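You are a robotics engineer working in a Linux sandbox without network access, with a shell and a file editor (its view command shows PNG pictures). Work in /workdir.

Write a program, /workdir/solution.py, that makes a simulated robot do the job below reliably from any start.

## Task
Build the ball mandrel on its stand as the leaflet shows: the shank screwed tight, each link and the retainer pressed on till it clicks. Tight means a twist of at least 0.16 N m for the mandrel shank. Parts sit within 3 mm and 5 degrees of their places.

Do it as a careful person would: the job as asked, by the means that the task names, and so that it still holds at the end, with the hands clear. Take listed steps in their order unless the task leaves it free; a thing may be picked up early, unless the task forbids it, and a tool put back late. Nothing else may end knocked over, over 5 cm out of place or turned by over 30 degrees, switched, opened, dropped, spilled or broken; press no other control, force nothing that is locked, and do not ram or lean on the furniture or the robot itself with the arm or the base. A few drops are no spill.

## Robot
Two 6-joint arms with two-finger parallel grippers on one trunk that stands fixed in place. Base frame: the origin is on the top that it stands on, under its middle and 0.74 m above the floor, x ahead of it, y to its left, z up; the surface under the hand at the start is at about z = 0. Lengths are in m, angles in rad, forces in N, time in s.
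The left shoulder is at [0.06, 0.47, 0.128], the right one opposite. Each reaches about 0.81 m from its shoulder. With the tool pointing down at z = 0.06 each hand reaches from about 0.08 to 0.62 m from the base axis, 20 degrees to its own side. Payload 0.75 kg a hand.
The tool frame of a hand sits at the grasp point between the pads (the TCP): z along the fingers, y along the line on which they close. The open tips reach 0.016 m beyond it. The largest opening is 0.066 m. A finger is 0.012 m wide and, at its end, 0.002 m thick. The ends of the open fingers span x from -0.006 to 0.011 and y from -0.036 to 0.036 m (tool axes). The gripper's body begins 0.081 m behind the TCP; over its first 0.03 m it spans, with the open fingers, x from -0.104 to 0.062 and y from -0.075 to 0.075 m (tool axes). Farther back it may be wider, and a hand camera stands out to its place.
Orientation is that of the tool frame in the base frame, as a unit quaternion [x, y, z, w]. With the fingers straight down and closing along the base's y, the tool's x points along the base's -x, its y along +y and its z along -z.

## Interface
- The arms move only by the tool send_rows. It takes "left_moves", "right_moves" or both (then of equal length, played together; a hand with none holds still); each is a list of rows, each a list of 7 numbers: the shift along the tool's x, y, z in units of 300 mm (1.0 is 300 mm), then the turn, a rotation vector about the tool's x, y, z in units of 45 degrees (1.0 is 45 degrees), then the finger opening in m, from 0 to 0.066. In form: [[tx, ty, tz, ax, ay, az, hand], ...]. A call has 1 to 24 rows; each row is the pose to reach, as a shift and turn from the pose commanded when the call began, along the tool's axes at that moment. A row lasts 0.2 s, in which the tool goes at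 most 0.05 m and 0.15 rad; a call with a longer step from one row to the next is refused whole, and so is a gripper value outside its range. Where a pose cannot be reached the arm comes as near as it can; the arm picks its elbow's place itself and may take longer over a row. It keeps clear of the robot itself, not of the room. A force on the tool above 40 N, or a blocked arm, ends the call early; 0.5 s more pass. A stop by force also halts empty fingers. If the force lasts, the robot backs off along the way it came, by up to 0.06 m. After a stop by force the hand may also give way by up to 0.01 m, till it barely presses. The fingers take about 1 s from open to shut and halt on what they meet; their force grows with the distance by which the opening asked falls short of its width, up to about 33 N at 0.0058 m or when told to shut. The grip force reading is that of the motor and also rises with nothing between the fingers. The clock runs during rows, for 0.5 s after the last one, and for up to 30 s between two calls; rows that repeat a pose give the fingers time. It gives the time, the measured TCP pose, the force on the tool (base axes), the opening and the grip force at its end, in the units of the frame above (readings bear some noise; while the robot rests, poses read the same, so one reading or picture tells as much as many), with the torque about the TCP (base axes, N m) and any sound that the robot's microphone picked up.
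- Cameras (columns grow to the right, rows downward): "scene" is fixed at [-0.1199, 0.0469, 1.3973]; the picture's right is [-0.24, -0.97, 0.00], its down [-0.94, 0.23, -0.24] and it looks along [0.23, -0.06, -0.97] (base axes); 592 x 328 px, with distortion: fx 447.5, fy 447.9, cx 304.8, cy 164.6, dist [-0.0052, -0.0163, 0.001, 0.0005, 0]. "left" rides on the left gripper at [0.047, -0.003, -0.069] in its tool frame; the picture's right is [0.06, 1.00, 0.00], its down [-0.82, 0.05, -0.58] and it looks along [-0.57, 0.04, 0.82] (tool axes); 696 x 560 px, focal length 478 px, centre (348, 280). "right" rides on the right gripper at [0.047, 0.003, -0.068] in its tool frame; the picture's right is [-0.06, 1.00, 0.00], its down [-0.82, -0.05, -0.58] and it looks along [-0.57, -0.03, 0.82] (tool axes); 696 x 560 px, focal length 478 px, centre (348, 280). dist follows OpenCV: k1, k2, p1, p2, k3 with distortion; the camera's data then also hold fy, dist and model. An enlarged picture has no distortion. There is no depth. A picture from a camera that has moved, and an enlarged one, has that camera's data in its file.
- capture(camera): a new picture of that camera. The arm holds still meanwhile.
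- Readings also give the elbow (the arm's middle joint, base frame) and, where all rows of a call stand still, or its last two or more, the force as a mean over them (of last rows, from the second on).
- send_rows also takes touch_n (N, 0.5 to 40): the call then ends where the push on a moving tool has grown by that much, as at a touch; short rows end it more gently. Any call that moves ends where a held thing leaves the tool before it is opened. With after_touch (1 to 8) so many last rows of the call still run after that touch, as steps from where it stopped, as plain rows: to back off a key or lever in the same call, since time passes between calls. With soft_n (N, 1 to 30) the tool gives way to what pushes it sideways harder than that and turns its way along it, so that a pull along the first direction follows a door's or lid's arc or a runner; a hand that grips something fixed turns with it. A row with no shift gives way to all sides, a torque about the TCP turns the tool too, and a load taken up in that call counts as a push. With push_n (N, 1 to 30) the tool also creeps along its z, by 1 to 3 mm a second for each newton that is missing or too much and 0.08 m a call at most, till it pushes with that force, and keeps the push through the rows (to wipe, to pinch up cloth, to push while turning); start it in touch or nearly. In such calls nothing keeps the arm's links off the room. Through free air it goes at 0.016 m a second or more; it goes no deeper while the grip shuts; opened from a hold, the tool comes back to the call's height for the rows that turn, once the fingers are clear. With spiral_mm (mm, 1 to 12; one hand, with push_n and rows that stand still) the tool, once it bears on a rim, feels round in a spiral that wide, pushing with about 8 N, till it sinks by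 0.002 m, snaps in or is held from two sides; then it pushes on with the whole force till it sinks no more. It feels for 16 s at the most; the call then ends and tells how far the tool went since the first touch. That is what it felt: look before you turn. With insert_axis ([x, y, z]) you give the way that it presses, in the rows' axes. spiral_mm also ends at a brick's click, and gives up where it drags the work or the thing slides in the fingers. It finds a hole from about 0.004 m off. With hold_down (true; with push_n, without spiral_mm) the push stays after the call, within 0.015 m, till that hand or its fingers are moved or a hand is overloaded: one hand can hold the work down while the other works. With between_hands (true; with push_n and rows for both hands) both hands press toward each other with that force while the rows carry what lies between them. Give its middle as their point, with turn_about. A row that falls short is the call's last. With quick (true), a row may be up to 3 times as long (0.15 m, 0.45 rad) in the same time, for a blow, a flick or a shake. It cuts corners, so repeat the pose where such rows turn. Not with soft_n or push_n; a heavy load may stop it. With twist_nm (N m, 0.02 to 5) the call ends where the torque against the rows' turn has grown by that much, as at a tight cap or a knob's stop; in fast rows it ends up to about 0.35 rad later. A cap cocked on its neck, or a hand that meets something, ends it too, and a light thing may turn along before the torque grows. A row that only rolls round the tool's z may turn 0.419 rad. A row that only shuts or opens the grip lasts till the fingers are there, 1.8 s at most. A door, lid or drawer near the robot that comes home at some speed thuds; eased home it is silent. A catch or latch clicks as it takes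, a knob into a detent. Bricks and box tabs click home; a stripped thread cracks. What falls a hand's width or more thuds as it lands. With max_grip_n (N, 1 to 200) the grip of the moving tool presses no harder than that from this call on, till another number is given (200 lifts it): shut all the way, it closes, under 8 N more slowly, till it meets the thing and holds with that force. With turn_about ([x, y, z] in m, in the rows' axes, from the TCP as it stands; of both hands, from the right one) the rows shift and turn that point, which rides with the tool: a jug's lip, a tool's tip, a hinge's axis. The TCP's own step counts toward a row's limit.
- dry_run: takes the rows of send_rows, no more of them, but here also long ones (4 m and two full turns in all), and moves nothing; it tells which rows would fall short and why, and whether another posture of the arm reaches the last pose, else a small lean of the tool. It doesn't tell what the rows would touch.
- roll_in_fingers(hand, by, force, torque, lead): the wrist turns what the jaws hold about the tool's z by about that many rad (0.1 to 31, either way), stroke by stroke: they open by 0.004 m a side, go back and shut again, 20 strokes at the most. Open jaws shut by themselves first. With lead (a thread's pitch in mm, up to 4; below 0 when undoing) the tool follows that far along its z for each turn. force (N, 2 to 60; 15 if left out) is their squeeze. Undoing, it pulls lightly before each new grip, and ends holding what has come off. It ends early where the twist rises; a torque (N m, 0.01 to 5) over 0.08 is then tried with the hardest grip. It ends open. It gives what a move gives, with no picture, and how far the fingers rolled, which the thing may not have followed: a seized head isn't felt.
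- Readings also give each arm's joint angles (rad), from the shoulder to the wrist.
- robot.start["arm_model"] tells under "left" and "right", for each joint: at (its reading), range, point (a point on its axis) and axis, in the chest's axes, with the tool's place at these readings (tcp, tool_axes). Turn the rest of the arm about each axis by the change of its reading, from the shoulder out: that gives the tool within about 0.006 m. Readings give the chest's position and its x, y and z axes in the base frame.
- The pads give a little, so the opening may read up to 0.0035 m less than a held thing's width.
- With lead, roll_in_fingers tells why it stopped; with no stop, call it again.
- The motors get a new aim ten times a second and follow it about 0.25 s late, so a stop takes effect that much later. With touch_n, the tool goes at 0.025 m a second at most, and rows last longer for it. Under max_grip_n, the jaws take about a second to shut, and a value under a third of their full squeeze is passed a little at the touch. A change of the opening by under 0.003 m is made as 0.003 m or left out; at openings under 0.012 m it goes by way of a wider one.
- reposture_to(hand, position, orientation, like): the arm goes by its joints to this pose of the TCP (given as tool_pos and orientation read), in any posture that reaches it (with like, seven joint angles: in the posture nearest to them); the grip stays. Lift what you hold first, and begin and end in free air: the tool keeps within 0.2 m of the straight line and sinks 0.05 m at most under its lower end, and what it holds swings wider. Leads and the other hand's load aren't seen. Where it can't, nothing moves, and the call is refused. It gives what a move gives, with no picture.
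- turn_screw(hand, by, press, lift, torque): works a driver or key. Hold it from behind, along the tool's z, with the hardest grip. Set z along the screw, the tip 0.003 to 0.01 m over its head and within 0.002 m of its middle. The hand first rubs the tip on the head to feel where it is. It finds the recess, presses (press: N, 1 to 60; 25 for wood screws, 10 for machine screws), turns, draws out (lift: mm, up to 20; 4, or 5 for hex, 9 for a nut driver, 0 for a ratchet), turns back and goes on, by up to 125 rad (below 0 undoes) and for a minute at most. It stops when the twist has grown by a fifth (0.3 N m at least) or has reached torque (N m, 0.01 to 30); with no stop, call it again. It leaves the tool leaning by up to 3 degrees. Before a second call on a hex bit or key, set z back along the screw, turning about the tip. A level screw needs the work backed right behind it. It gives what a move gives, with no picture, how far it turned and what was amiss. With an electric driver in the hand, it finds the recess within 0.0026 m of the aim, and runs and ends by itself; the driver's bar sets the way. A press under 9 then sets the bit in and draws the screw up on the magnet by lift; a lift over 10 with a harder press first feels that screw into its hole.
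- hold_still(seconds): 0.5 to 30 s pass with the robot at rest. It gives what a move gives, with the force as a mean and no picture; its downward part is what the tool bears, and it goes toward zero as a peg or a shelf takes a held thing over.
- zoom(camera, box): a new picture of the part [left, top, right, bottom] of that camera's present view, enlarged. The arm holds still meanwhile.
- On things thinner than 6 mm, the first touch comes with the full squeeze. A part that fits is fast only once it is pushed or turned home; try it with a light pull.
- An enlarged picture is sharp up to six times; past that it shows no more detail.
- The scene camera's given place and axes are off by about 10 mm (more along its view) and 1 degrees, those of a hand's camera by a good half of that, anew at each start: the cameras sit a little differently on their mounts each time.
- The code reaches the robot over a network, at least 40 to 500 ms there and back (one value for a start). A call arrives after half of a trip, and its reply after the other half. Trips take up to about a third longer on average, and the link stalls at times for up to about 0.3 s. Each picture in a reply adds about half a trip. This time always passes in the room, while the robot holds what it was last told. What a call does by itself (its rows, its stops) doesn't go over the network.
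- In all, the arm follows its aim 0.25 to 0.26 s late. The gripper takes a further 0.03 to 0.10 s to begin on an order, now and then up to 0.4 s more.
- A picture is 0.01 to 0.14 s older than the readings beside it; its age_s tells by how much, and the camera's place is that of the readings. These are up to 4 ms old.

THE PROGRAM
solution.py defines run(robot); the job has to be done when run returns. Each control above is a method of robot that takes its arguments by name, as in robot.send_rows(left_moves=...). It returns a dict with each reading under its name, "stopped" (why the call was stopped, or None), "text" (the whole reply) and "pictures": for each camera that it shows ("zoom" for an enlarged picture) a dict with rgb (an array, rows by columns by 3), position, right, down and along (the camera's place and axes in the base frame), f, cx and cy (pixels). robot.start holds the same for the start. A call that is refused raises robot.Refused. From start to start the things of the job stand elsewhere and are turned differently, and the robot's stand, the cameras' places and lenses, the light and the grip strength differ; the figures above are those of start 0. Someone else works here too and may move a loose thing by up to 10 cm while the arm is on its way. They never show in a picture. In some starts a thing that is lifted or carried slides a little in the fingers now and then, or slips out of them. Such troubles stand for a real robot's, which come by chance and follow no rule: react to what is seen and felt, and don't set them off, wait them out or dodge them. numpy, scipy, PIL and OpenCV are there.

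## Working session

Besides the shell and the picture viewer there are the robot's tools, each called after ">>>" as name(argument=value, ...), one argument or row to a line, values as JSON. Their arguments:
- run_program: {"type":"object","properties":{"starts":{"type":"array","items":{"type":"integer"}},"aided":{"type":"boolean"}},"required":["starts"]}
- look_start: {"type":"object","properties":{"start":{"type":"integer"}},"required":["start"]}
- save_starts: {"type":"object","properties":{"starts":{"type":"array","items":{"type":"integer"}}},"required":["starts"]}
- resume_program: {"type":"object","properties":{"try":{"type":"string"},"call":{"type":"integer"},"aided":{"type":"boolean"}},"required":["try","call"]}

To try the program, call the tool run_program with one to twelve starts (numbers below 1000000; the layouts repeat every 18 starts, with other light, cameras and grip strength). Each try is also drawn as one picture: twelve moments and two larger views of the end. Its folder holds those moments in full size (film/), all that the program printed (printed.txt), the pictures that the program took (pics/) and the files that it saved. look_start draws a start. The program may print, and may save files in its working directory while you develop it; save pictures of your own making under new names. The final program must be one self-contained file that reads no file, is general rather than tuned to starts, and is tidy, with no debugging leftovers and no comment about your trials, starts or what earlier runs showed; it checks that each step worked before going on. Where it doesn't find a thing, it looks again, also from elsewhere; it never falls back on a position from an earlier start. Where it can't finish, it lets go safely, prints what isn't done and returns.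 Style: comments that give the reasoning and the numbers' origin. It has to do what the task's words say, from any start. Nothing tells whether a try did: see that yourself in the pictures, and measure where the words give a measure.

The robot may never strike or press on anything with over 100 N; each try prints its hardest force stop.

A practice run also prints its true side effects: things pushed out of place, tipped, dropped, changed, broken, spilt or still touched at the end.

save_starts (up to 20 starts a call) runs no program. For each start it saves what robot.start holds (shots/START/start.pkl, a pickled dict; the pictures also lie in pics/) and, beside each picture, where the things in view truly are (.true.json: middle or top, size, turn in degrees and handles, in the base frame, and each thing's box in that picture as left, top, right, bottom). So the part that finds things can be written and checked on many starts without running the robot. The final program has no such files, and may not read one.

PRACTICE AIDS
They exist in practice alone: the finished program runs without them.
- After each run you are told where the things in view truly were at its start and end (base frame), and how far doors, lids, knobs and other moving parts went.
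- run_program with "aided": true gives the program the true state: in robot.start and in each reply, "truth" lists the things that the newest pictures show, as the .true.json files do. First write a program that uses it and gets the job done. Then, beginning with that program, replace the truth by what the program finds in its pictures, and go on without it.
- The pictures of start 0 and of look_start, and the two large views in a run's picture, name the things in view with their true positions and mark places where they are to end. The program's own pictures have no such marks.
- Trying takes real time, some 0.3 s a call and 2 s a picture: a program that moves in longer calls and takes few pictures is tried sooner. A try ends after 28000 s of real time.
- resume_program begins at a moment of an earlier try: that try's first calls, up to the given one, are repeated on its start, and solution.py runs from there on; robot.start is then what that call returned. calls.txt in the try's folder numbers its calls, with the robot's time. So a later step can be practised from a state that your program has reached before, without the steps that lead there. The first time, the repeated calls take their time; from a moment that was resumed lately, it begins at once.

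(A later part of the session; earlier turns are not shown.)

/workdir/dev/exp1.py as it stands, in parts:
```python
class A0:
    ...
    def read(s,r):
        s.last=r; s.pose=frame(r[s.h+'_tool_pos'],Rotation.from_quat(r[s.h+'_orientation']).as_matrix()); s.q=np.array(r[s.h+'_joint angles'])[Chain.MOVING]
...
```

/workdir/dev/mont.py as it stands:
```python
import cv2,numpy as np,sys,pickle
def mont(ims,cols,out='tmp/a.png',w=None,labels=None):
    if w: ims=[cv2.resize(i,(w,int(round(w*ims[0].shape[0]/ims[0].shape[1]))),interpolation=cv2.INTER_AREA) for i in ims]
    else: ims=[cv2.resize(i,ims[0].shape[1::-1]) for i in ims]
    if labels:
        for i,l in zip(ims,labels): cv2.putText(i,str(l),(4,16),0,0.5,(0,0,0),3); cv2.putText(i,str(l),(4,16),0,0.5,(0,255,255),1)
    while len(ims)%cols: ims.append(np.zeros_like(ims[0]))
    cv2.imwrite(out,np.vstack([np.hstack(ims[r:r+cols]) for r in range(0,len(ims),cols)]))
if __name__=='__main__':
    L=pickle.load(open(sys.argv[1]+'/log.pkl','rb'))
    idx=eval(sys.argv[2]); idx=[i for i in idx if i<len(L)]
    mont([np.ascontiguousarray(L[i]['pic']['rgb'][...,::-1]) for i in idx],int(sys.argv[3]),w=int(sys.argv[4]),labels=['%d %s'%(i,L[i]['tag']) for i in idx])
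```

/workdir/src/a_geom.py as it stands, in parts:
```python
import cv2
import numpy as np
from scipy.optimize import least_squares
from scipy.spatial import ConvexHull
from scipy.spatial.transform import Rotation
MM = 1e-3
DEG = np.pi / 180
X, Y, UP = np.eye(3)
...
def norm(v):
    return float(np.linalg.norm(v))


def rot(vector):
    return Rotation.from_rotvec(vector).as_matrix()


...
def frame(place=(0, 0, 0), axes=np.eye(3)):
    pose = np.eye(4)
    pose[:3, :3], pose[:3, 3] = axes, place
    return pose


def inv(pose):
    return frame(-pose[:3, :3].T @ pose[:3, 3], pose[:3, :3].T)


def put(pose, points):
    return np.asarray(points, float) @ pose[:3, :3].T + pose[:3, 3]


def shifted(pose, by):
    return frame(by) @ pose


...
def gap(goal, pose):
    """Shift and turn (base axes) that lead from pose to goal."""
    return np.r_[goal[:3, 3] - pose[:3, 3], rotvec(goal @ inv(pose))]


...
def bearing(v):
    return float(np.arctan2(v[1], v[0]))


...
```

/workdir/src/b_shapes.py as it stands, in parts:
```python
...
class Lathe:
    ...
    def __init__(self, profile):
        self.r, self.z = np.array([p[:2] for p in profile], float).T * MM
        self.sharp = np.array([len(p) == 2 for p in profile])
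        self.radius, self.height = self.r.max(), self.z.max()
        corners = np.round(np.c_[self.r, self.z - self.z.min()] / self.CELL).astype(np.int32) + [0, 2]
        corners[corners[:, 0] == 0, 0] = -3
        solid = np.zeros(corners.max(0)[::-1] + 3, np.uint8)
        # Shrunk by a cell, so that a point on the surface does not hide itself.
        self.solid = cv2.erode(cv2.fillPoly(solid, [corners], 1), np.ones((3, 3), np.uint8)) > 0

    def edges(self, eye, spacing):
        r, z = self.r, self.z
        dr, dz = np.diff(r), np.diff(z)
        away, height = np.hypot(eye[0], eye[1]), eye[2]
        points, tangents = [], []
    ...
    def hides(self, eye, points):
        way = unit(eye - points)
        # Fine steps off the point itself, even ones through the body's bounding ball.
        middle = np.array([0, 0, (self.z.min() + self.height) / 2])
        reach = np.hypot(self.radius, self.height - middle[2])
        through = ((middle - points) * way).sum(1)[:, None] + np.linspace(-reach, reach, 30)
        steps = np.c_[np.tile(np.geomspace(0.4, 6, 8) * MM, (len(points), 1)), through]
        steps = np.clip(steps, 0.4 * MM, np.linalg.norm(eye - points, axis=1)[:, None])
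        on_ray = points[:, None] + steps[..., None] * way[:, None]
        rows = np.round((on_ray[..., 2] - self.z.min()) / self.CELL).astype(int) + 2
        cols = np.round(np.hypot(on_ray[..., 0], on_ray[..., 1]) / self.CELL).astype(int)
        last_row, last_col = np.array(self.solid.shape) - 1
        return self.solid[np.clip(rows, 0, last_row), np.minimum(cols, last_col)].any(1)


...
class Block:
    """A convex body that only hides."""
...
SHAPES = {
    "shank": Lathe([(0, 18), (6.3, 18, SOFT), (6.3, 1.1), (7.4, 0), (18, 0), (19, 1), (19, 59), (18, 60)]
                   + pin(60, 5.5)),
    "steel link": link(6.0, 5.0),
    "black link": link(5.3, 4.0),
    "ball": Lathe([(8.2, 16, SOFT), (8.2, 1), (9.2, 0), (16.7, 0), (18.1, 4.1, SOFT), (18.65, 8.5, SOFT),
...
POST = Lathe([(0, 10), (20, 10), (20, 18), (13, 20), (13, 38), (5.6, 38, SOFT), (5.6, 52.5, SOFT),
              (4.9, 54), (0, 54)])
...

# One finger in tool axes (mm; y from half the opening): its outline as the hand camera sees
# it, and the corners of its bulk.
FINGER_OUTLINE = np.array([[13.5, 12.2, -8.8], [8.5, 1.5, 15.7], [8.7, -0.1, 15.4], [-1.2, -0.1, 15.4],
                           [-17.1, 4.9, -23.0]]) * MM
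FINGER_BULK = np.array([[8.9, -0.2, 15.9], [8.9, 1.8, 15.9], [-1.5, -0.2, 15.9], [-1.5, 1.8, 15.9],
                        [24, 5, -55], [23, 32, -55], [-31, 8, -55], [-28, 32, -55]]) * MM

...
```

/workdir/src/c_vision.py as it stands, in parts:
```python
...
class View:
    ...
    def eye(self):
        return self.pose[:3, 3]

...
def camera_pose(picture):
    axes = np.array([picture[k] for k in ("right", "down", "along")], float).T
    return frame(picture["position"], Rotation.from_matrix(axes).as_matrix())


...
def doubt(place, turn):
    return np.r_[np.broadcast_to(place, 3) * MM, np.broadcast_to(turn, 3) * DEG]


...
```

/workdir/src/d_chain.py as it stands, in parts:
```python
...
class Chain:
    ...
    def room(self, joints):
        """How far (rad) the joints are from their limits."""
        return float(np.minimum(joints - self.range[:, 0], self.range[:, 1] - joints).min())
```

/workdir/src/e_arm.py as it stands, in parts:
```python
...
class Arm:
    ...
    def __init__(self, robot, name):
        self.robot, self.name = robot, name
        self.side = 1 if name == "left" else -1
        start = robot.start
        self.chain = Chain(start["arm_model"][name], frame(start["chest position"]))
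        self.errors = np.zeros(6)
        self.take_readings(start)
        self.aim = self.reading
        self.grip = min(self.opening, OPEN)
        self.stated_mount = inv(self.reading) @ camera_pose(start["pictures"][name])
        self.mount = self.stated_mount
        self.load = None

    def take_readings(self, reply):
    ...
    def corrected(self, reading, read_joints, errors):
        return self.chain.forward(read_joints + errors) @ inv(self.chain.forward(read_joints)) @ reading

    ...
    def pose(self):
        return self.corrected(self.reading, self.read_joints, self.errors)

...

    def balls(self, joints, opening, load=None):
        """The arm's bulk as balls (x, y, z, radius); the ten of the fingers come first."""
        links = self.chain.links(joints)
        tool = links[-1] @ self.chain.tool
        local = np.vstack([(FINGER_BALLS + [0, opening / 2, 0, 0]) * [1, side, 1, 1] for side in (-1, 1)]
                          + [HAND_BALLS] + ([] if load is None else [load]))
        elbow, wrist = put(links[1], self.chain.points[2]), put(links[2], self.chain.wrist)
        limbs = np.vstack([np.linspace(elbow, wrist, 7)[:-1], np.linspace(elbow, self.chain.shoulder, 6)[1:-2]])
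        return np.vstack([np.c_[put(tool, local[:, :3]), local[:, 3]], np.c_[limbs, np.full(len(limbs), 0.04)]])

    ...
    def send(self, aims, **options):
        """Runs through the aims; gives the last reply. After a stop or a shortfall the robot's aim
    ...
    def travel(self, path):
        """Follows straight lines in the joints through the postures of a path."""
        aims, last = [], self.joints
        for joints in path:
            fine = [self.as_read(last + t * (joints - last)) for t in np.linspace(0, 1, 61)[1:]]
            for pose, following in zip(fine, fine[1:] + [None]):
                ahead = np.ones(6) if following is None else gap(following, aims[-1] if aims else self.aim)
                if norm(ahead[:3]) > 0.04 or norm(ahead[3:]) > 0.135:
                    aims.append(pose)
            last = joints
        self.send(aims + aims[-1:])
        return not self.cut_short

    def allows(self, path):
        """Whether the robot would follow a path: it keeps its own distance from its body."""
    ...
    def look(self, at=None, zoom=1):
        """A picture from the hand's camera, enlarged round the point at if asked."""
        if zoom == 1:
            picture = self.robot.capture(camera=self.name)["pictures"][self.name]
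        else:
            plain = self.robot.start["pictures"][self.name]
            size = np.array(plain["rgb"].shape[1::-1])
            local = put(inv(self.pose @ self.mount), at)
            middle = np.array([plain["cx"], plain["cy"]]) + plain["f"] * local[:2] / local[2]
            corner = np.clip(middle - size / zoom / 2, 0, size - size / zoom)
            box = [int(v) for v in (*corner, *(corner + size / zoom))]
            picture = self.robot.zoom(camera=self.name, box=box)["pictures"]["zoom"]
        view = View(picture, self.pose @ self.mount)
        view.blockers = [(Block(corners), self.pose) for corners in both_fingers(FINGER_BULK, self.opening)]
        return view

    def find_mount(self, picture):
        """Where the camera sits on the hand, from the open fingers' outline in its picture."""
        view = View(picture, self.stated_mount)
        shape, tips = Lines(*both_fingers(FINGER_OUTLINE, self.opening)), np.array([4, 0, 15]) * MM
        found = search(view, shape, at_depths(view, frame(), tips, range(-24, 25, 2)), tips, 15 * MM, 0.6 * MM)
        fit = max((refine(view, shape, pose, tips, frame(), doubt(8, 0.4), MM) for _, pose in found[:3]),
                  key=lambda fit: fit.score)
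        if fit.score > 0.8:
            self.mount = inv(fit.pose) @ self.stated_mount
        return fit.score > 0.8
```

View /workdir/start0/pics/000_scene.png

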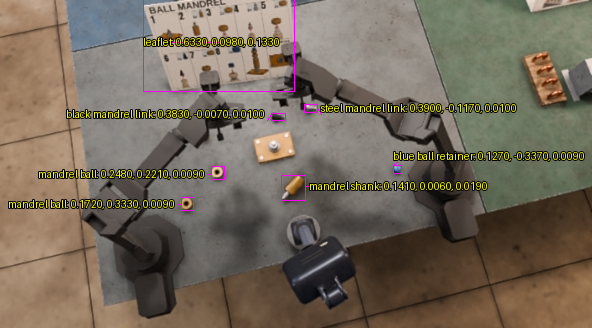

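```bash
cd /workdir && cat dev/an1.py dev/an2.py dev/an4.py; ls runs/006_start0 runs/006_start0/pics runs/005_start0/pics runs/004_start0/pics tmp; cat shots/0/pics/000_scene.true.json | head -60
```

```text
from lib import *
def mount0(h):
    s=1 if h=='left' else -1
    return camera_pose(dict(position=[.0471,-.003*s,-.0683],right=[.0606*s,.9982,0],down=[-.8169,.0494*s,-.5746],along=[-.5736,.035*s,.8184]))
def calib(p,h,w):
    v=View(p,mount0(h)); sh=Lines(*both_fingers(FINGER_OUTLINE,w)); pv=np.array([.004,0,.015])
    c=search(v,sh,at_depths(v,frame(),pv,range(-20,21,2)),pv,0.014,0.0006)
    f=refine(v,sh,c[0][1],pv,frame(),doubt(8,.4),0.001)
    return inv(f.pose)@mount0(h),f.score
out={};ims=[]
for run in ('006_start0','006_start9','006_start12'):
    D=load(run); last=D['start']; O={'left':[],'right':[]}; M={}
    for e in D['events']:
        if 'clock' in e[3]: last=e[3]
        if e[1]!='capture': continue
        h=e[2]['camera']; p=pic(e); t=time.time()
        m,sc=calib(p,h,last[h+'_gripper_width']); M.setdefault(h,m)
        tool=camera_pose(p)@inv(mount0(h)); v=View(p,tool@M[h]); v.blockers=[(Block(c),tool) for c in both_fingers(FINGER_BULK,.066)]
        pv=np.array([0,0,.02]); g=frame([*D['S'],0])
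        c=search(v,STAND,[q for y in (-6,0,6) for q in at_depths(v,turned(g,y*DEG*UP,g[:3,3]),pv,(-12,0,12))],pv,0.04,0.002)
        f=max((refine(v,STAND,k[1],pv,k[1],doubt(20,8),0.002,(8,6,5,4,3,2,1.5,1.2,1,1)) for k in c[:2]),key=lambda f:f.score)
        if run.endswith('t9'): print(h,(m[:3,3]*1e3).round(1),round(sc,2),'stand',round(c[0][0],2),round(f.score,2),f.pose[:3,3],rotvec(f.pose)/DEG,round(time.time()-t,1))
        O[h].append((rq(last,h),tool,inv(v.pose)@f.pose,f.score,M[h],last[h+'_ft_force']))
        if f.score<.4: ims.append(draw(v,STAND,f.pose))
    out[run]=(D['start']['arm_model'],O)
pickle.dump(out,open('tmp/cal.pkl','wb')); print(len(ims))
if ims: mont(ims[:8],4,w=480)
from lib import *
out=pickle.load(open('tmp/cal.pkl','rb'))
def grav(ch,q):
    # unit-ish gravity torques of a rough mass model
    Ls=ch.links(q); m=[(1,.8,(ch.points[1]+ch.points[2])/2+[0,0,.05]),(2,.33,ch.points[2]+[0,0,.1]),(3,.41,ch.points[4]-[0,0,.05]),(4,.12,ch.points[4]+[0,0,.04]),(5,.5,ch.points[4]+[-.012,0,.11])]
    t=np.zeros(6)
    for j in range(6):
        a=Ls[j][:3,:3]@ch.axes[j]; p=put(Ls[j],ch.points[j])
        t[j]=sum(a@np.cross(put(Ls[k],c)-p,[0,0,-9.81*w]) for k,w,c in m if k>=j)
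    return t
if __name__=='__main__':
  for run,(am,O) in out.items():
    for h in O:
        ch=Chain(am[h],frame([0,0,.128])); obs=O[h]
        qs=[ch.inverse(o[1],o[0]) for o in obs]; G=[grav(ch,q) for q in qs]
        for mode in ('off','off+sag','+tool'):
            def res(x,raw=False):
                S=frame([x[0],x[1],0],rot(x[2]*UP)); r=[]
                for o,q,g in zip(obs,qs,G):
                    T=ch.forward(q+x[3:9]+(0 if mode=='off' else x[9:15]*g))
                    if mode=='+tool': T=T@frame(x[15:18],rot(x[18:21]))
                    r.append(gap(T@o[4]@o[2],S))
                r=np.array(r)
                if raw: return r
                return np.r_[(r/doubt(.5,.15)).ravel(),x[3:9]/.1,x[9:15]/.05,x[15:18]/.005,x[18:]/.02]
            x=least_squares(res,np.r_[.28,.03,np.zeros(19)]).x; r=res(x,True)
            print(run[-3:],h,mode,'rms',(r.std(0)/doubt(1,1)).round(2),'S',x[:2],(x[2]/DEG).round(1),'off',(x[3:9]/DEG).round(1),'sag',(x[9:15]/DEG).round(2) if mode!='off' else '',(x[15:]/doubt(1,1)).round(1) if mode=='+tool' else '')
from an2 import *
out=pickle.load(open('tmp/cal.pkl','rb'))
for run,(am,O) in out.items():
    chs={h:Chain(am[h],frame([0,0,.128])) for h in O}
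    qs={h:[chs[h].inverse(o[1],o[0]) for o in O[h]] for h in O}; G={h:[grav(chs[h],q) for q in qs[h]] for h in O}
    for mode in (0,1,2):
        def res(x,raw=False):
            S=frame([x[0],x[1],0],rot(x[2]*UP)); r=[]
            for k,h in enumerate(O):
                for o,q,g in zip(O[h],qs[h],G[h]):
                    T=chs[h].forward(q+x[3+6*k:9+6*k]+(x[19:25]*g if mode==2 else 0))@frame(x[15:18]); C=o[2].copy(); C[:3,3]*=1+x[18]*(mode>0)
                    r.append(gap(T@o[4]@C,S))
            r=np.array(r)
            if raw: return r
            return np.r_[(r/doubt(.5,.15)).ravel(),x[3:15]/.1,x[15:18]/.01,x[18]/.02,x[19:]/.05]
        x=least_squares(res,np.r_[.28,.03,np.zeros(23)]).x; r=res(x,True)
        print(run[-3:],mode,'rms',(r.std(0)/doubt(1,1)).round(2),'S',x[:2],(x[2]/DEG).round(1),'off',(x[3:15]/DEG).round(1),'tool',(x[15:18]*1e3).round(1),'scale',x[18].round(4),(x[19:]/DEG).round(2))
runs/004_start0/pics:
000_left.json
000_left.png
000_right.json
000_right.png
000_scene.json
000_scene.png
003_right.json
003_right.png
004_zoom.json
004_zoom.png
007_right.json
007_right.png
008_zoom.json
008_zoom.png
011_right.json
011_right.png
012_zoom.json
012_zoom.png
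014_right.json
014_right.png
015_zoom.json
015_zoom.png
018_right.json
018_right.png
020_right.json
020_right.png
021_zoom.json
021_zoom.png
025_right.json
025_right.png
026_zoom.json
026_zoom.png
041_right.json
041_right.png
043_right.json
043_right.png
045_right.json
045_right.png
048_right.json
048_right.png
050_right.json
050_right.png
054_left.json
054_left.png
055_zoom.json
055_zoom.png
059_left.json
059_left.png
060_zoom.json
060_zoom.png

runs/005_start0/pics:
000_left.json
000_left.png
000_right.json
000_right.png
000_scene.json
000_scene.png
007_left.json
007_left.png
010_left.json
010_left.png
014_left.json
014_left.png
018_left.json
018_left.png
021_left.json
021_left.png
023_left.json
023_left.png
026_left.json
026_left.png
028_left.json
028_left.png
031_left.json
031_left.png
035_right.json
035_right.png
036_zoom.json
036_zoom.png
040_right.json
040_right.png
041_zoom.json
041_zoom.png
045_left.json
045_left.png
046_zoom.json
046_zoom.png
050_left.json
050_left.png
051_zoom.json
051_zoom.png

runs/006_start0:
calls.txt
film
film.png
log.pkl
pics
printed.txt
solution.py

runs/006_start0/pics:
000_left.json
000_left.png
000_right.json
000_right.png
000_scene.json
000_scene.png
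005_left.json
005_left.png
007_left.json
007_left.png
010_left.json
010_left.png
012_left.json
012_left.png
015_left.json
015_left.png
017_left.json
017_left.png
020_left.json
020_left.png
022_left.json
022_left.png
025_left.json
025_left.png
027_left.json
027_left.png
030_left.json
030_left.png
032_left.json
032_left.png
035_left.json
035_left.png
037_left.json
037_left.png
041_right.json
041_right.png
044_right.json
044_right.png
046_right.json
046_right.png
049_right.json
049_right.png
051_right.json
051_right.png
054_right.json
054_right.png
056_right.json
056_right.png
059_right.json
059_right.png
061_right.json
061_right.png
064_right.json
064_right.png
066_right.json
066_right.png
069_right.json
069_right.png
071_right.json
071_right.png
074_right.json
074_right.png

tmp:
a.png
b.png
cal.pkl
g.py
l16.png
l2.png
m0.png
m1.png
ortho.py
{"time_s": 0.0, "things": [{"name": "mandrel ball", "centre": [0.378, 0.243, 0.009], "size": [0.037, 0.037, 0.017], "yaw": 76.0, "tilt": 0, "foot_top_z": [0.0, 0.017]}, {"name": "mandrel ball", "centre": [0.248, 0.221, 0.009], "size": [0.037, 0.037, 0.017], "yaw": -169.0, "tilt": 0, "foot_top_z": [0.0, 0.017], "box": [211, 166, 224, 179]}, {"name": "mandrel ball", "centre": [0.172, 0.333, 0.009], "size": [0.037, 0.037, 0.017], "yaw": -177.0, "tilt": 0, "foot_top_z": [0.0, 0.017], "box": [181, 197, 193, 210]}, {"name": "mandrel shank", "centre": [0.141, 0.006, 0.019], "size": [0.038, 0.038, 0.088], "yaw": 127.0, "tilt": 90, "foot_top_z": [0.0, 0.038], "box": [281, 175, 305, 200]}, {"name": "steel mandrel link", "centre": [0.39, -0.117, 0.01], "size": [0.024, 0.024, 0.042], "yaw": -103.0, "tilt": 103, "foot_top_z": [-0.006, 0.026], "box": [304, 104, 317, 112]}, {"name": "black mandrel link", "centre": [0.383, -0.007, 0.01], "size": [0.024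, 0.024, 0.042], "yaw": -112.0, "tilt": 103, "foot_top_z": [-0.006, 0.026], "box": [271, 113, 285, 120]}, {"name": "blue ball retainer", "centre": [0.127, -0.337, 0.009], "size": [0.024, 0.024, 0.018], "yaw": -135.0, "tilt": 0, "foot_top_z": [0.0, 0.018], "box": [393, 165, 401, 173]}, {"name": "leaflet", "centre": [0.633, 0.098, 0.133], "size": [0.42, 0.193, 0.265], "yaw": -95.0, "tilt": 0, "foot_top_z": [0.0, 0.265], "box": [143, -6, 294, 91]}]}
```

```bash
cd /workdir && python3 - <<'E'
import sys; sys.path.insert(0,'dev')
from mont import *
import glob
fs=sorted(glob.glob('runs/004_start0/pics/*zoom.png'))+sorted(glob.glob('runs/005_start0/pics/*zoom.png'))
mont([cv2.imread(f) for f in fs],4,w=420,labels=[f[5:8]+' '+f[-12:] for f in fs])
fs=sorted(glob.glob('runs/006_start0/pics/0*left.png'))[:12]
mont([cv2.imread(f) for f in fs],4,out='tmp/b.png',w=400,labels=[f[5:8]+' '+f[-12:] for f in fs])
E
```

```text
(no output)
```

View /workdir/tmp/a.png

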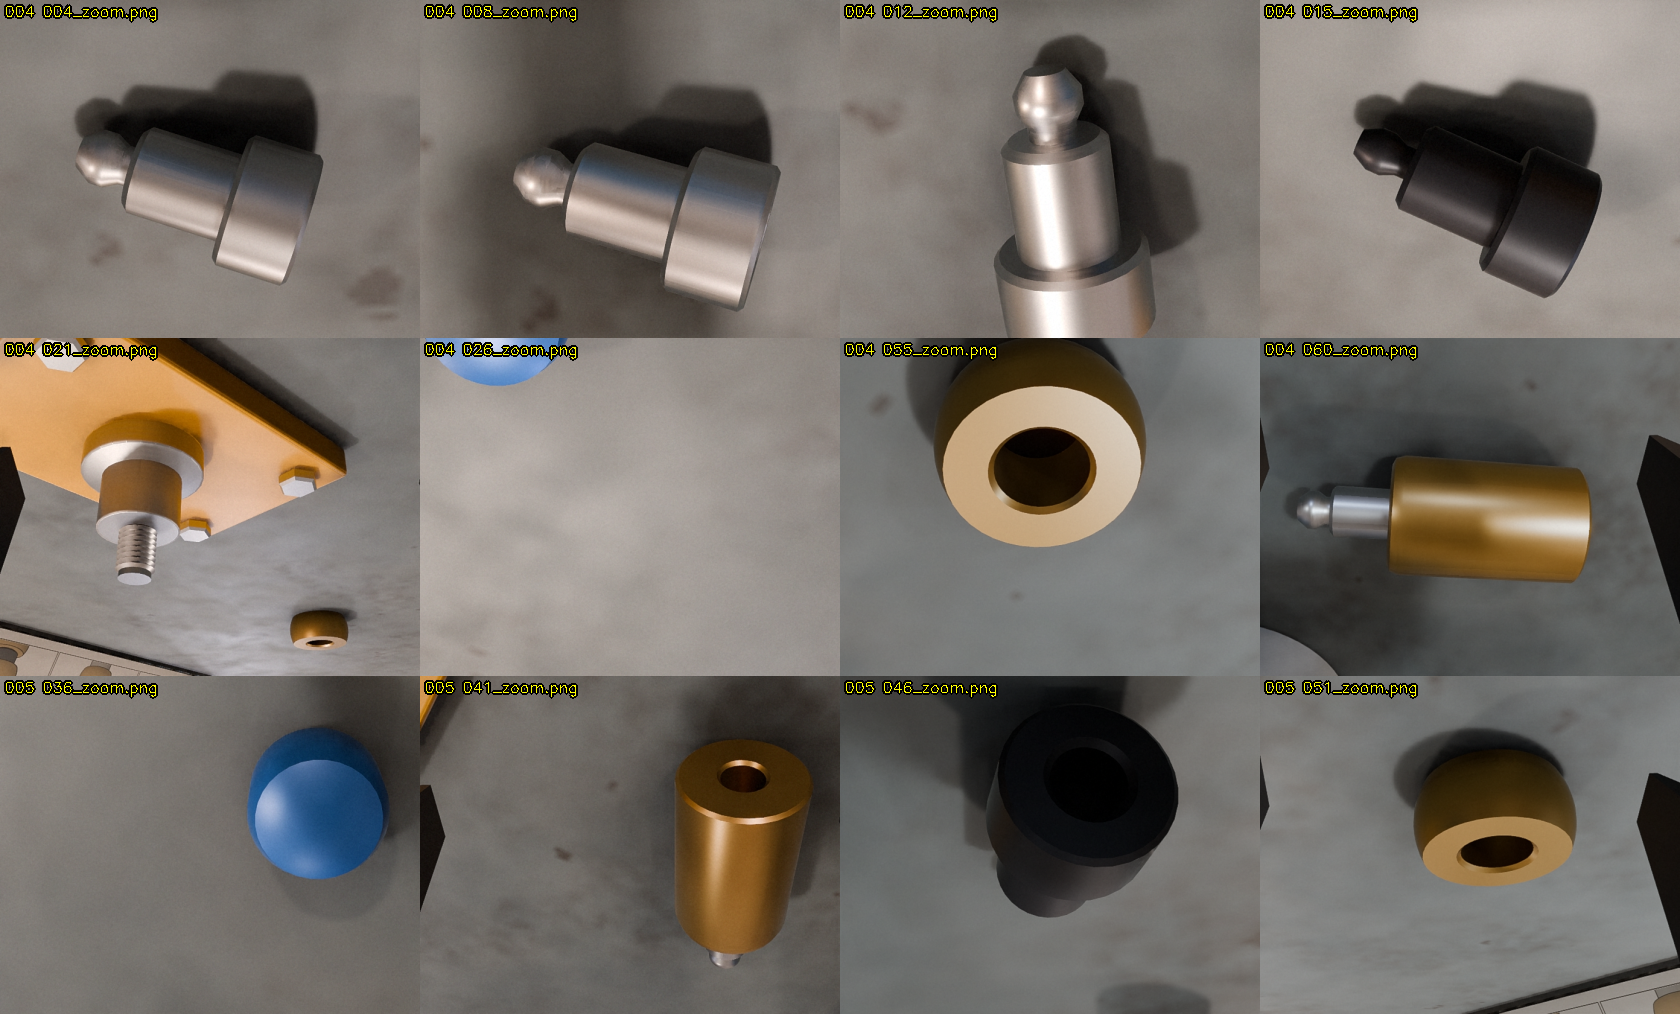

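View /workdir/tmp/b.png

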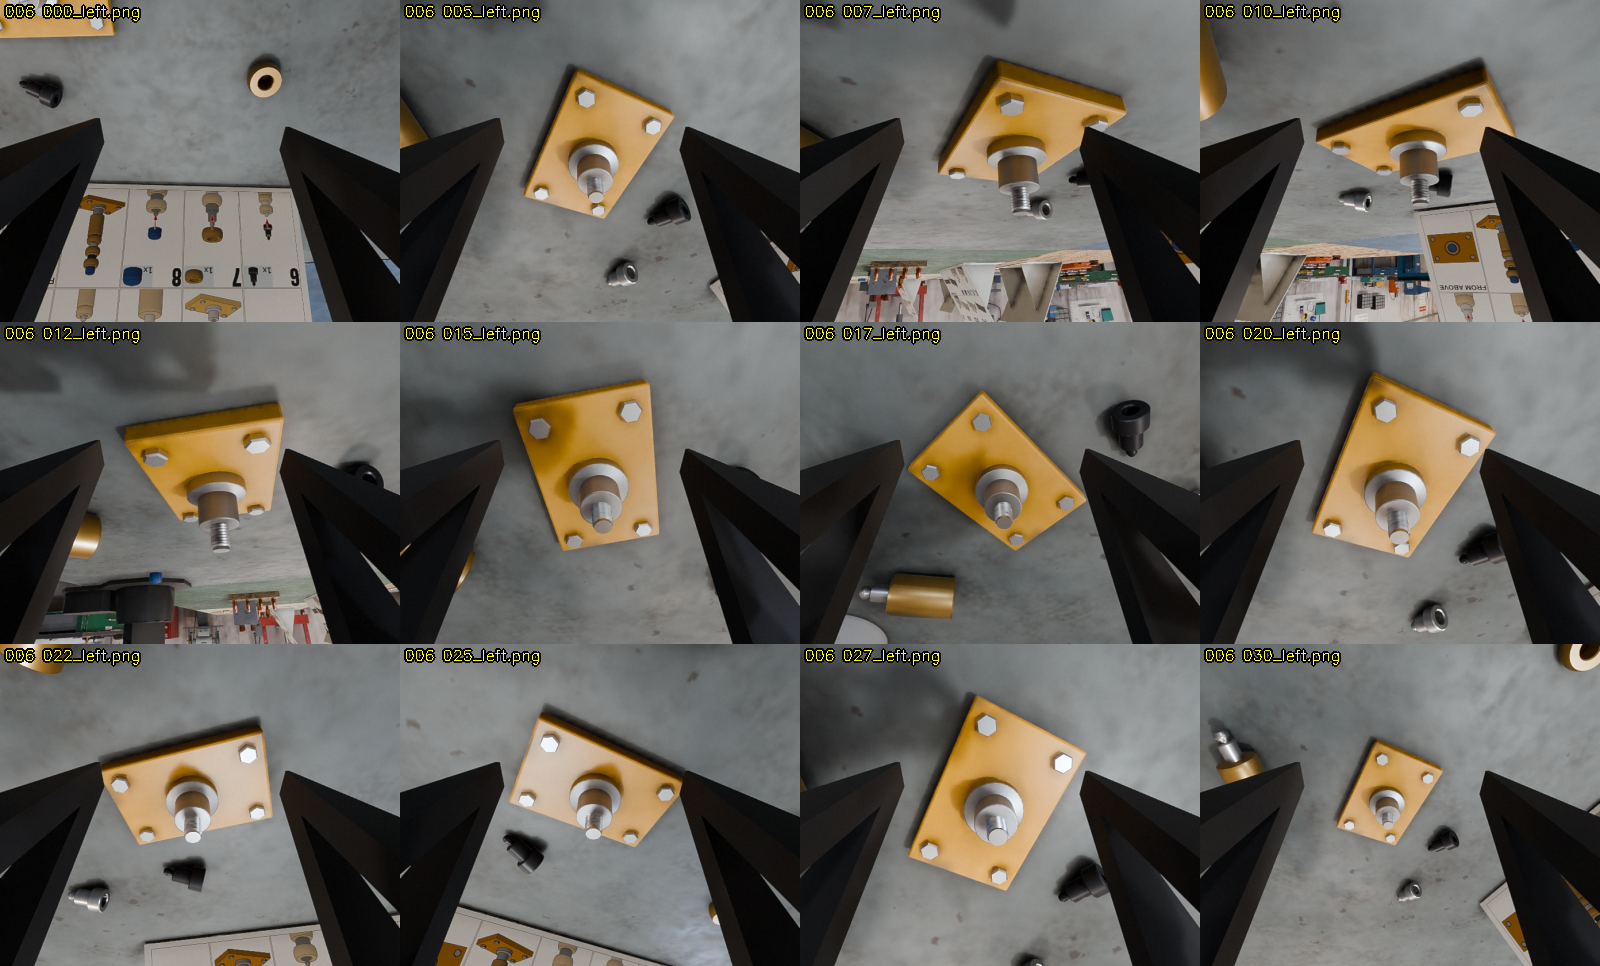

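```bash
cd /workdir && python3 - <<'E'
import re
s=open('src/b_shapes.py').read()
s=s.replace('''        self.radius, self.height = self.r.max(), self.z.max()
''','''        self.radius, self.height = self.r.max(), self.z.max()
        self.middle = np.array([0, 0, (self.z.min() + self.height) / 2])
''')
s=s.replace('''        middle = np.array([0, 0, (self.z.min() + self.height) / 2])
        reach = np.hypot(self.radius, self.height - middle[2])
        through = ((middle - points) * way).sum(1)[:, None] + np.linspace(-reach, reach, 30)''','''        reach = np.hypot(self.radius, self.height - self.middle[2])
        through = ((self.middle - points) * way).sum(1)[:, None] + np.linspace(-reach, reach, 30)''')
s=s.replace('''        self.solid = cv2.erode(cv2.fillPoly(solid, [corners], 1), np.ones((3, 3), np.uint8)) > 0
''','''        self.solid = cv2.erode(cv2.fillPoly(solid, [corners], 1), np.ones((3, 3), np.uint8)) > 0
        # Its bulk as a row of balls (x, y, z, radius) along the axis.
        rows = np.linspace(0, len(solid), 2 * int(self.height / 0.012 + 1) + 1).astype(int)[1::2]
        self.balls = np.array([[0, 0, self.z.min() + row * self.CELL,
                                np.flatnonzero(self.solid[row]).max() * self.CELL + MM] for row in rows])
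''')
s=s.replace('''FINGER_OUTLINE = np.array([[13.5, 12.2, -8.8], [8.5, 1.5, 15.7], [8.7, -0.1, 15.4], [-1.2, -0.1, 15.4],
                           [-17.1, 4.9, -23.0]]) * MM
FINGER_BULK = np.array([[8.9, -0.2, 15.9], [8.9, 1.8, 15.9], [-1.5, -0.2, 15.9], [-1.5, 1.8, 15.9],
                        [24, 5, -55], [23, 32, -55], [-31, 8, -55], [-28, 32, -55]]) * MM''','''FINGER_OUTLINE = np.array([[14.1, 12.2, -7.0], [9.1, 1.5, 17.5], [9.3, -0.1, 17.2], [-0.6, -0.1, 17.2],
                           [-16.5, 4.9, -21.2]]) * MM
FINGER_BULK = np.array([[9.6, -0.3, 17.8], [9.6, 1.9, 17.8], [-1, -0.3, 17.8], [-1, 1.9, 17.8],
                        [25, 5, -53], [24, 32, -53], [-31, 8, -53], [-28, 32, -53]]) * MM''')
s=s.replace('''# One finger in tool axes''','''# The leaflet is a page that leans back on a strut; its y axis points to the back.
LEAFLET_BULK = np.array([[x, y, z] for x in (-210, 210) for y, z in ((-97, 0), (97, 0), (42, 265), (50, 265))]) * MM

# One finger in tool axes''')
open('src/b_shapes.py','w').write(s)

s=open('src/e_arm.py').read()
s=s.replace('''        self.stated_mount = inv(self.reading) @ camera_pose(start["pictures"][name])
        self.mount = self.stated_mount
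        self.load = None
''','''        self.lens = start["pictures"][name]
        # The camera's place on the hand as the robot's description gives it.
        self.mount = self.stated_mount = camera_pose({
            "position": [0.0471, -0.003 * self.side, -0.0683], "right": [0.0606 * self.side, 0.9982, 0],
            "down": [-0.8169, 0.0494 * self.side, -0.5746], "along": [-0.5736, 0.035 * self.side, 0.8184]})
        self.held = None
        self.cut_short = False
''')
s=s.replace('''            plain = self.robot.start["pictures"][self.name]
            size = np.array(plain["rgb"].shape[1::-1])
            local = put(inv(self.pose @ self.mount), at)
            middle = np.array([plain["cx"], plain["cy"]]) + plain["f"] * local[:2] / local[2]''','''            size = np.array(self.lens["rgb"].shape[1::-1])
            local = put(inv(self.pose @ self.mount), at)
            middle = np.array([self.lens["cx"], self.lens["cy"]]) + self.lens["f"] * local[:2] / local[2]''')
s=s.replace('''                    aims.append(pose)
            last = joints
        self.send(aims + aims[-1:])''','''                    aims.append(pose)
            # The arm trails its aim and would cut the corner without a pause there.
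            aims.append(aims[-1])
            last = joints
        self.send(aims)''')
s=s.replace("np.array([4, 0, 15]) * MM","np.array([4, 0, 17]) * MM")
s=s.replace('''    def balls(self, joints, opening, load=None):
        """The arm's bulk as balls (x, y, z, radius); the ten of the fingers come first."""''','''    def balls(self, joints, opening=None, load=None):
        """The arm's bulk as balls (x, y, z, radius), with a load's (in tool axes) if given."""
        opening = self.opening if opening is None else opening''')
s=s.replace("np.vstack([np.c_[put(tool, local[:, :3]), local[:, 3]], np.c_[limbs","np.vstack([put_balls(tool, local), np.c_[limbs")
open('src/e_arm.py','w').write(s)

s=open('src/a_geom.py').read()
s=s.replace('''def shifted(pose, by):''','''def put_balls(pose, balls):
    return np.c_[put(pose, balls[:, :3]), balls[:, 3]]


def shifted(pose, by):''')
open('src/a_geom.py','w').write(s)
E
cat > src/f_room.py <<'E'
# ---------------------------------------------------------------- what stands where

class Part:
    """One of the mandrel's parts. Its frame has the origin in the bottom face and z up its axis."""

    def __init__(self, kind, pose):
        self.kind, self.shape, self.pose = kind, SHAPES[kind], pose

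    @property
    def middle(self):
        return put(self.pose, self.shape.middle)

    @property
    def tilt(self):
        return float(np.arccos(np.clip(self.pose[2, 2], -1, 1)))

    @property
    def balls(self):
        return put_balls(self.pose, self.shape.balls)


def resting(shape, middle, yaw, tilt):
    """The pose of a shape on the table with its middle over a point, its axis tilted toward yaw."""
    axes = rot(yaw * UP) @ rot(tilt * Y)
    place = np.array([middle[0], middle[1], 0]) - axes @ shape.middle
    place[2] = (shape.r * np.sin(tilt) - shape.z * np.cos(tilt)).max()
    return frame(place, axes)


class Room:
    """The things that the arms have to keep off, and ways between them."""

    # The robot's own column and the arms' pedestals, as balls.
    BODY = np.array([[0, 0, 0, 0.05]] + [[0, 0, z, 0.026] for z in np.arange(0.04, 0.6, 0.02)]
                    + [[0.06, y, z, 0.065] for y in (-0.47, 0.47) for z in (0.02, 0.07, 0.12)])
    PLATE = np.array([[x, y, z] for x in (-40, 40) for y in (-60, 60) for z in (0, 14)]) * MM
    # On the way the arms pass over anything that may lie about unseen: the shank is 38 mm thick.
    LITTER, MARGIN = 0.038, 0.02

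    def __init__(self, arms):
        self.arms = arms
        self.stand = self.leaflet = None
        self.stack, self.loose = [], []
        self.dice = np.random.default_rng(0)

    def gauge(self, arm, but=()):
        """A function that tells how far each of some balls is from the nearest thing (the table aside)."""
        round_things = [self.BODY] + [other.balls(other.joints) for other in self.arms if other is not arm]
        round_things += [part.balls for part in self.stack + self.loose if part not in but]
        blocks = []
        if self.stand is not None:
            round_things.append(put_balls(self.stand, POST.balls))
            blocks.append(Block(put(self.stand, self.PLATE)))
        if self.leaflet is not None:
            blocks.append(Block(put(self.leaflet, LEAFLET_BULK)))
        things = np.vstack(round_things)

        def distances(balls):
            gaps = [(cdist(balls[:, :3], things[:, :3]) - things[:, 3]).min(1)]
            gaps += [(balls[:, :3] @ block.planes[:, :3].T + block.planes[:, 3]).max(1) for block in blocks]
            return np.min(gaps, 0) - balls[:, 3]
        return distances

    def routes(self, arm, goal):
        """Paths (lists of postures) from where an arm stands to a posture, simple ones first."""
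        distances, load = self.gauge(arm), None if arm.held is None else arm.held.balls

        def slack(joints):
            balls = arm.balls(joints, load=load)
            return np.minimum(distances(balls), balls[:, 2] - balls[:, 3] - self.LITTER) - self.MARGIN

        start = arm.joints
        ends = [(end, np.minimum(slack(end), 0).min()) for end in (start, goal)]

        def free(a, b):
            for joints in np.linspace(a, b, int(abs(b - a).max() / 0.04) + 2):
                # Near its ends a path may be as close to things as the ends themselves are.
                allowed = min(min(0, tight + 0.03 * max(norm(joints - end) - 0.3, 0)) for end, tight in ends)
                if slack(joints).min() < allowed - MM:
                    return False
            return True

        def raised(joints, by):
            return joints - by * np.eye(6)[1]

        def ideas():
            yield []
            for by in (0.15, 0.35, 0.6):
                yield [raised(start, by)]
                yield [raised(goal, by)]
                yield [raised(start, by), raised(goal, by)]
            for count in range(150):
                via = raised(start + self.dice.random(6) * (goal - start), 0.3) + self.dice.normal(0, 0.3, 6)
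                yield [via] if count % 2 else [raised(start, 0.2), via, raised(goal, 0.2)]

        for vias in ideas():
            stops = [start] + vias + [goal]
            if (all(arm.chain.room(via) > 0.1 and via[4] > 0.25 and via[2] > 0.4 for via in vias)
                    and all(free(a, b) for a, b in zip(stops, stops[1:]))):
                yield stops[1:]

    def go(self, arm, goal, then=()):
        """Takes an arm to a posture from which the robot also lets it go on to those of then."""
        for path in islice(self.routes(arm, goal), 4):
            if arm.allows(path + list(then)):
                return arm.travel(path)
        return False


class Survey:
    """The joints' zero errors put the hands some millimetres and degrees off their readings.
    Pictures of the stand from several postures give these errors, and the stand's pose with them."""

    def __init__(self, room):
        self.room, self.sights = room, []

    def add(self, arm, stand):
        self.sights.append((arm, arm.reading, arm.read_joints, inv(arm.pose) @ stand))
        arms = self.room.arms
        # The wrist's joints may be degrees off, those that carry the arm less.
        spread = np.tile([2, 1, 1, 3, 3, 3], 2) * DEG

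        def stand_pose(x):
            return frame([x[0], x[1], 0], rot(x[2] * UP))

        def misfit(x):
            errors = dict(zip(arms, x[3:].reshape(2, 6)))
            gaps = [gap(by.corrected(reading, joints, errors[by]) @ seen, stand_pose(x)) / doubt(0.5, 0.2)
                    for by, reading, joints, seen in self.sights]
            return np.r_[np.ravel(gaps), x[3:] / spread]

        first = np.r_[stand[:2, 3], bearing(stand[:3, 0]), np.ravel([each.errors for each in arms])]
        x = least_squares(misfit, first, loss="soft_l1", f_scale=2, x_scale=0.01).x
        self.room.stand = stand_pose(x)
        for each, errors in zip(arms, x[3:].reshape(2, 6)):
            each.errors = errors
        return misfit(x)


E
sed -i 's/^import cv2$/from itertools import islice\n\nimport cv2/; s/^from scipy.spatial import ConvexHull$/from scipy.spatial import ConvexHull\nfrom scipy.spatial.distance import cdist/' src/a_geom.py
cat runs/006_start0/calls.txt | head -12; python3 - <<'E'
import sys; sys.path.insert(0,'/workdir/dev')
from lib import *
for k,s in SHAPES.items(): print(k,(s.balls[:,2:]*1e3).round(1).tolist())
print(POST.balls)
E
```

```text
1 1.5 s reposture_to
2 3.7 s reposture_to
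3 6.5 s send_rows
4 6.8 s capture
5 9.1 s send_rows
6 9.4 s capture
7 11.7 s send_rows
8 12.0 s capture
9 15.3 s send_rows
10 15.6 s capture
11 17.9 s send_rows
12 18.2 s capture
shank [[5.5, 19.9], [16.5, 19.9], [27.6, 19.9], [38.7, 19.9], [49.7, 19.9], [60.8, 8.9], [71.9, 8.9], [82.9, 6.4]]
steel link [[5.3, 12.9], [15.9, 8.9], [26.5, 8.9], [37.1, 5.9]]
black link [[5.3, 12.9], [15.9, 8.9], [26.5, 8.9], [37.1, 4.9]]
ball [[4.3, 19.0], [13.1, 19.0]]
retainer [[4.6, 12.9], [13.8, 12.4]]
[[0.     0.     0.0144 0.0209]
 [0.     0.     0.0233 0.0139]
 [0.     0.     0.0322 0.0139]
 [0.     0.     0.0411 0.0065]
 [0.     0.     0.05   0.0065]]
```

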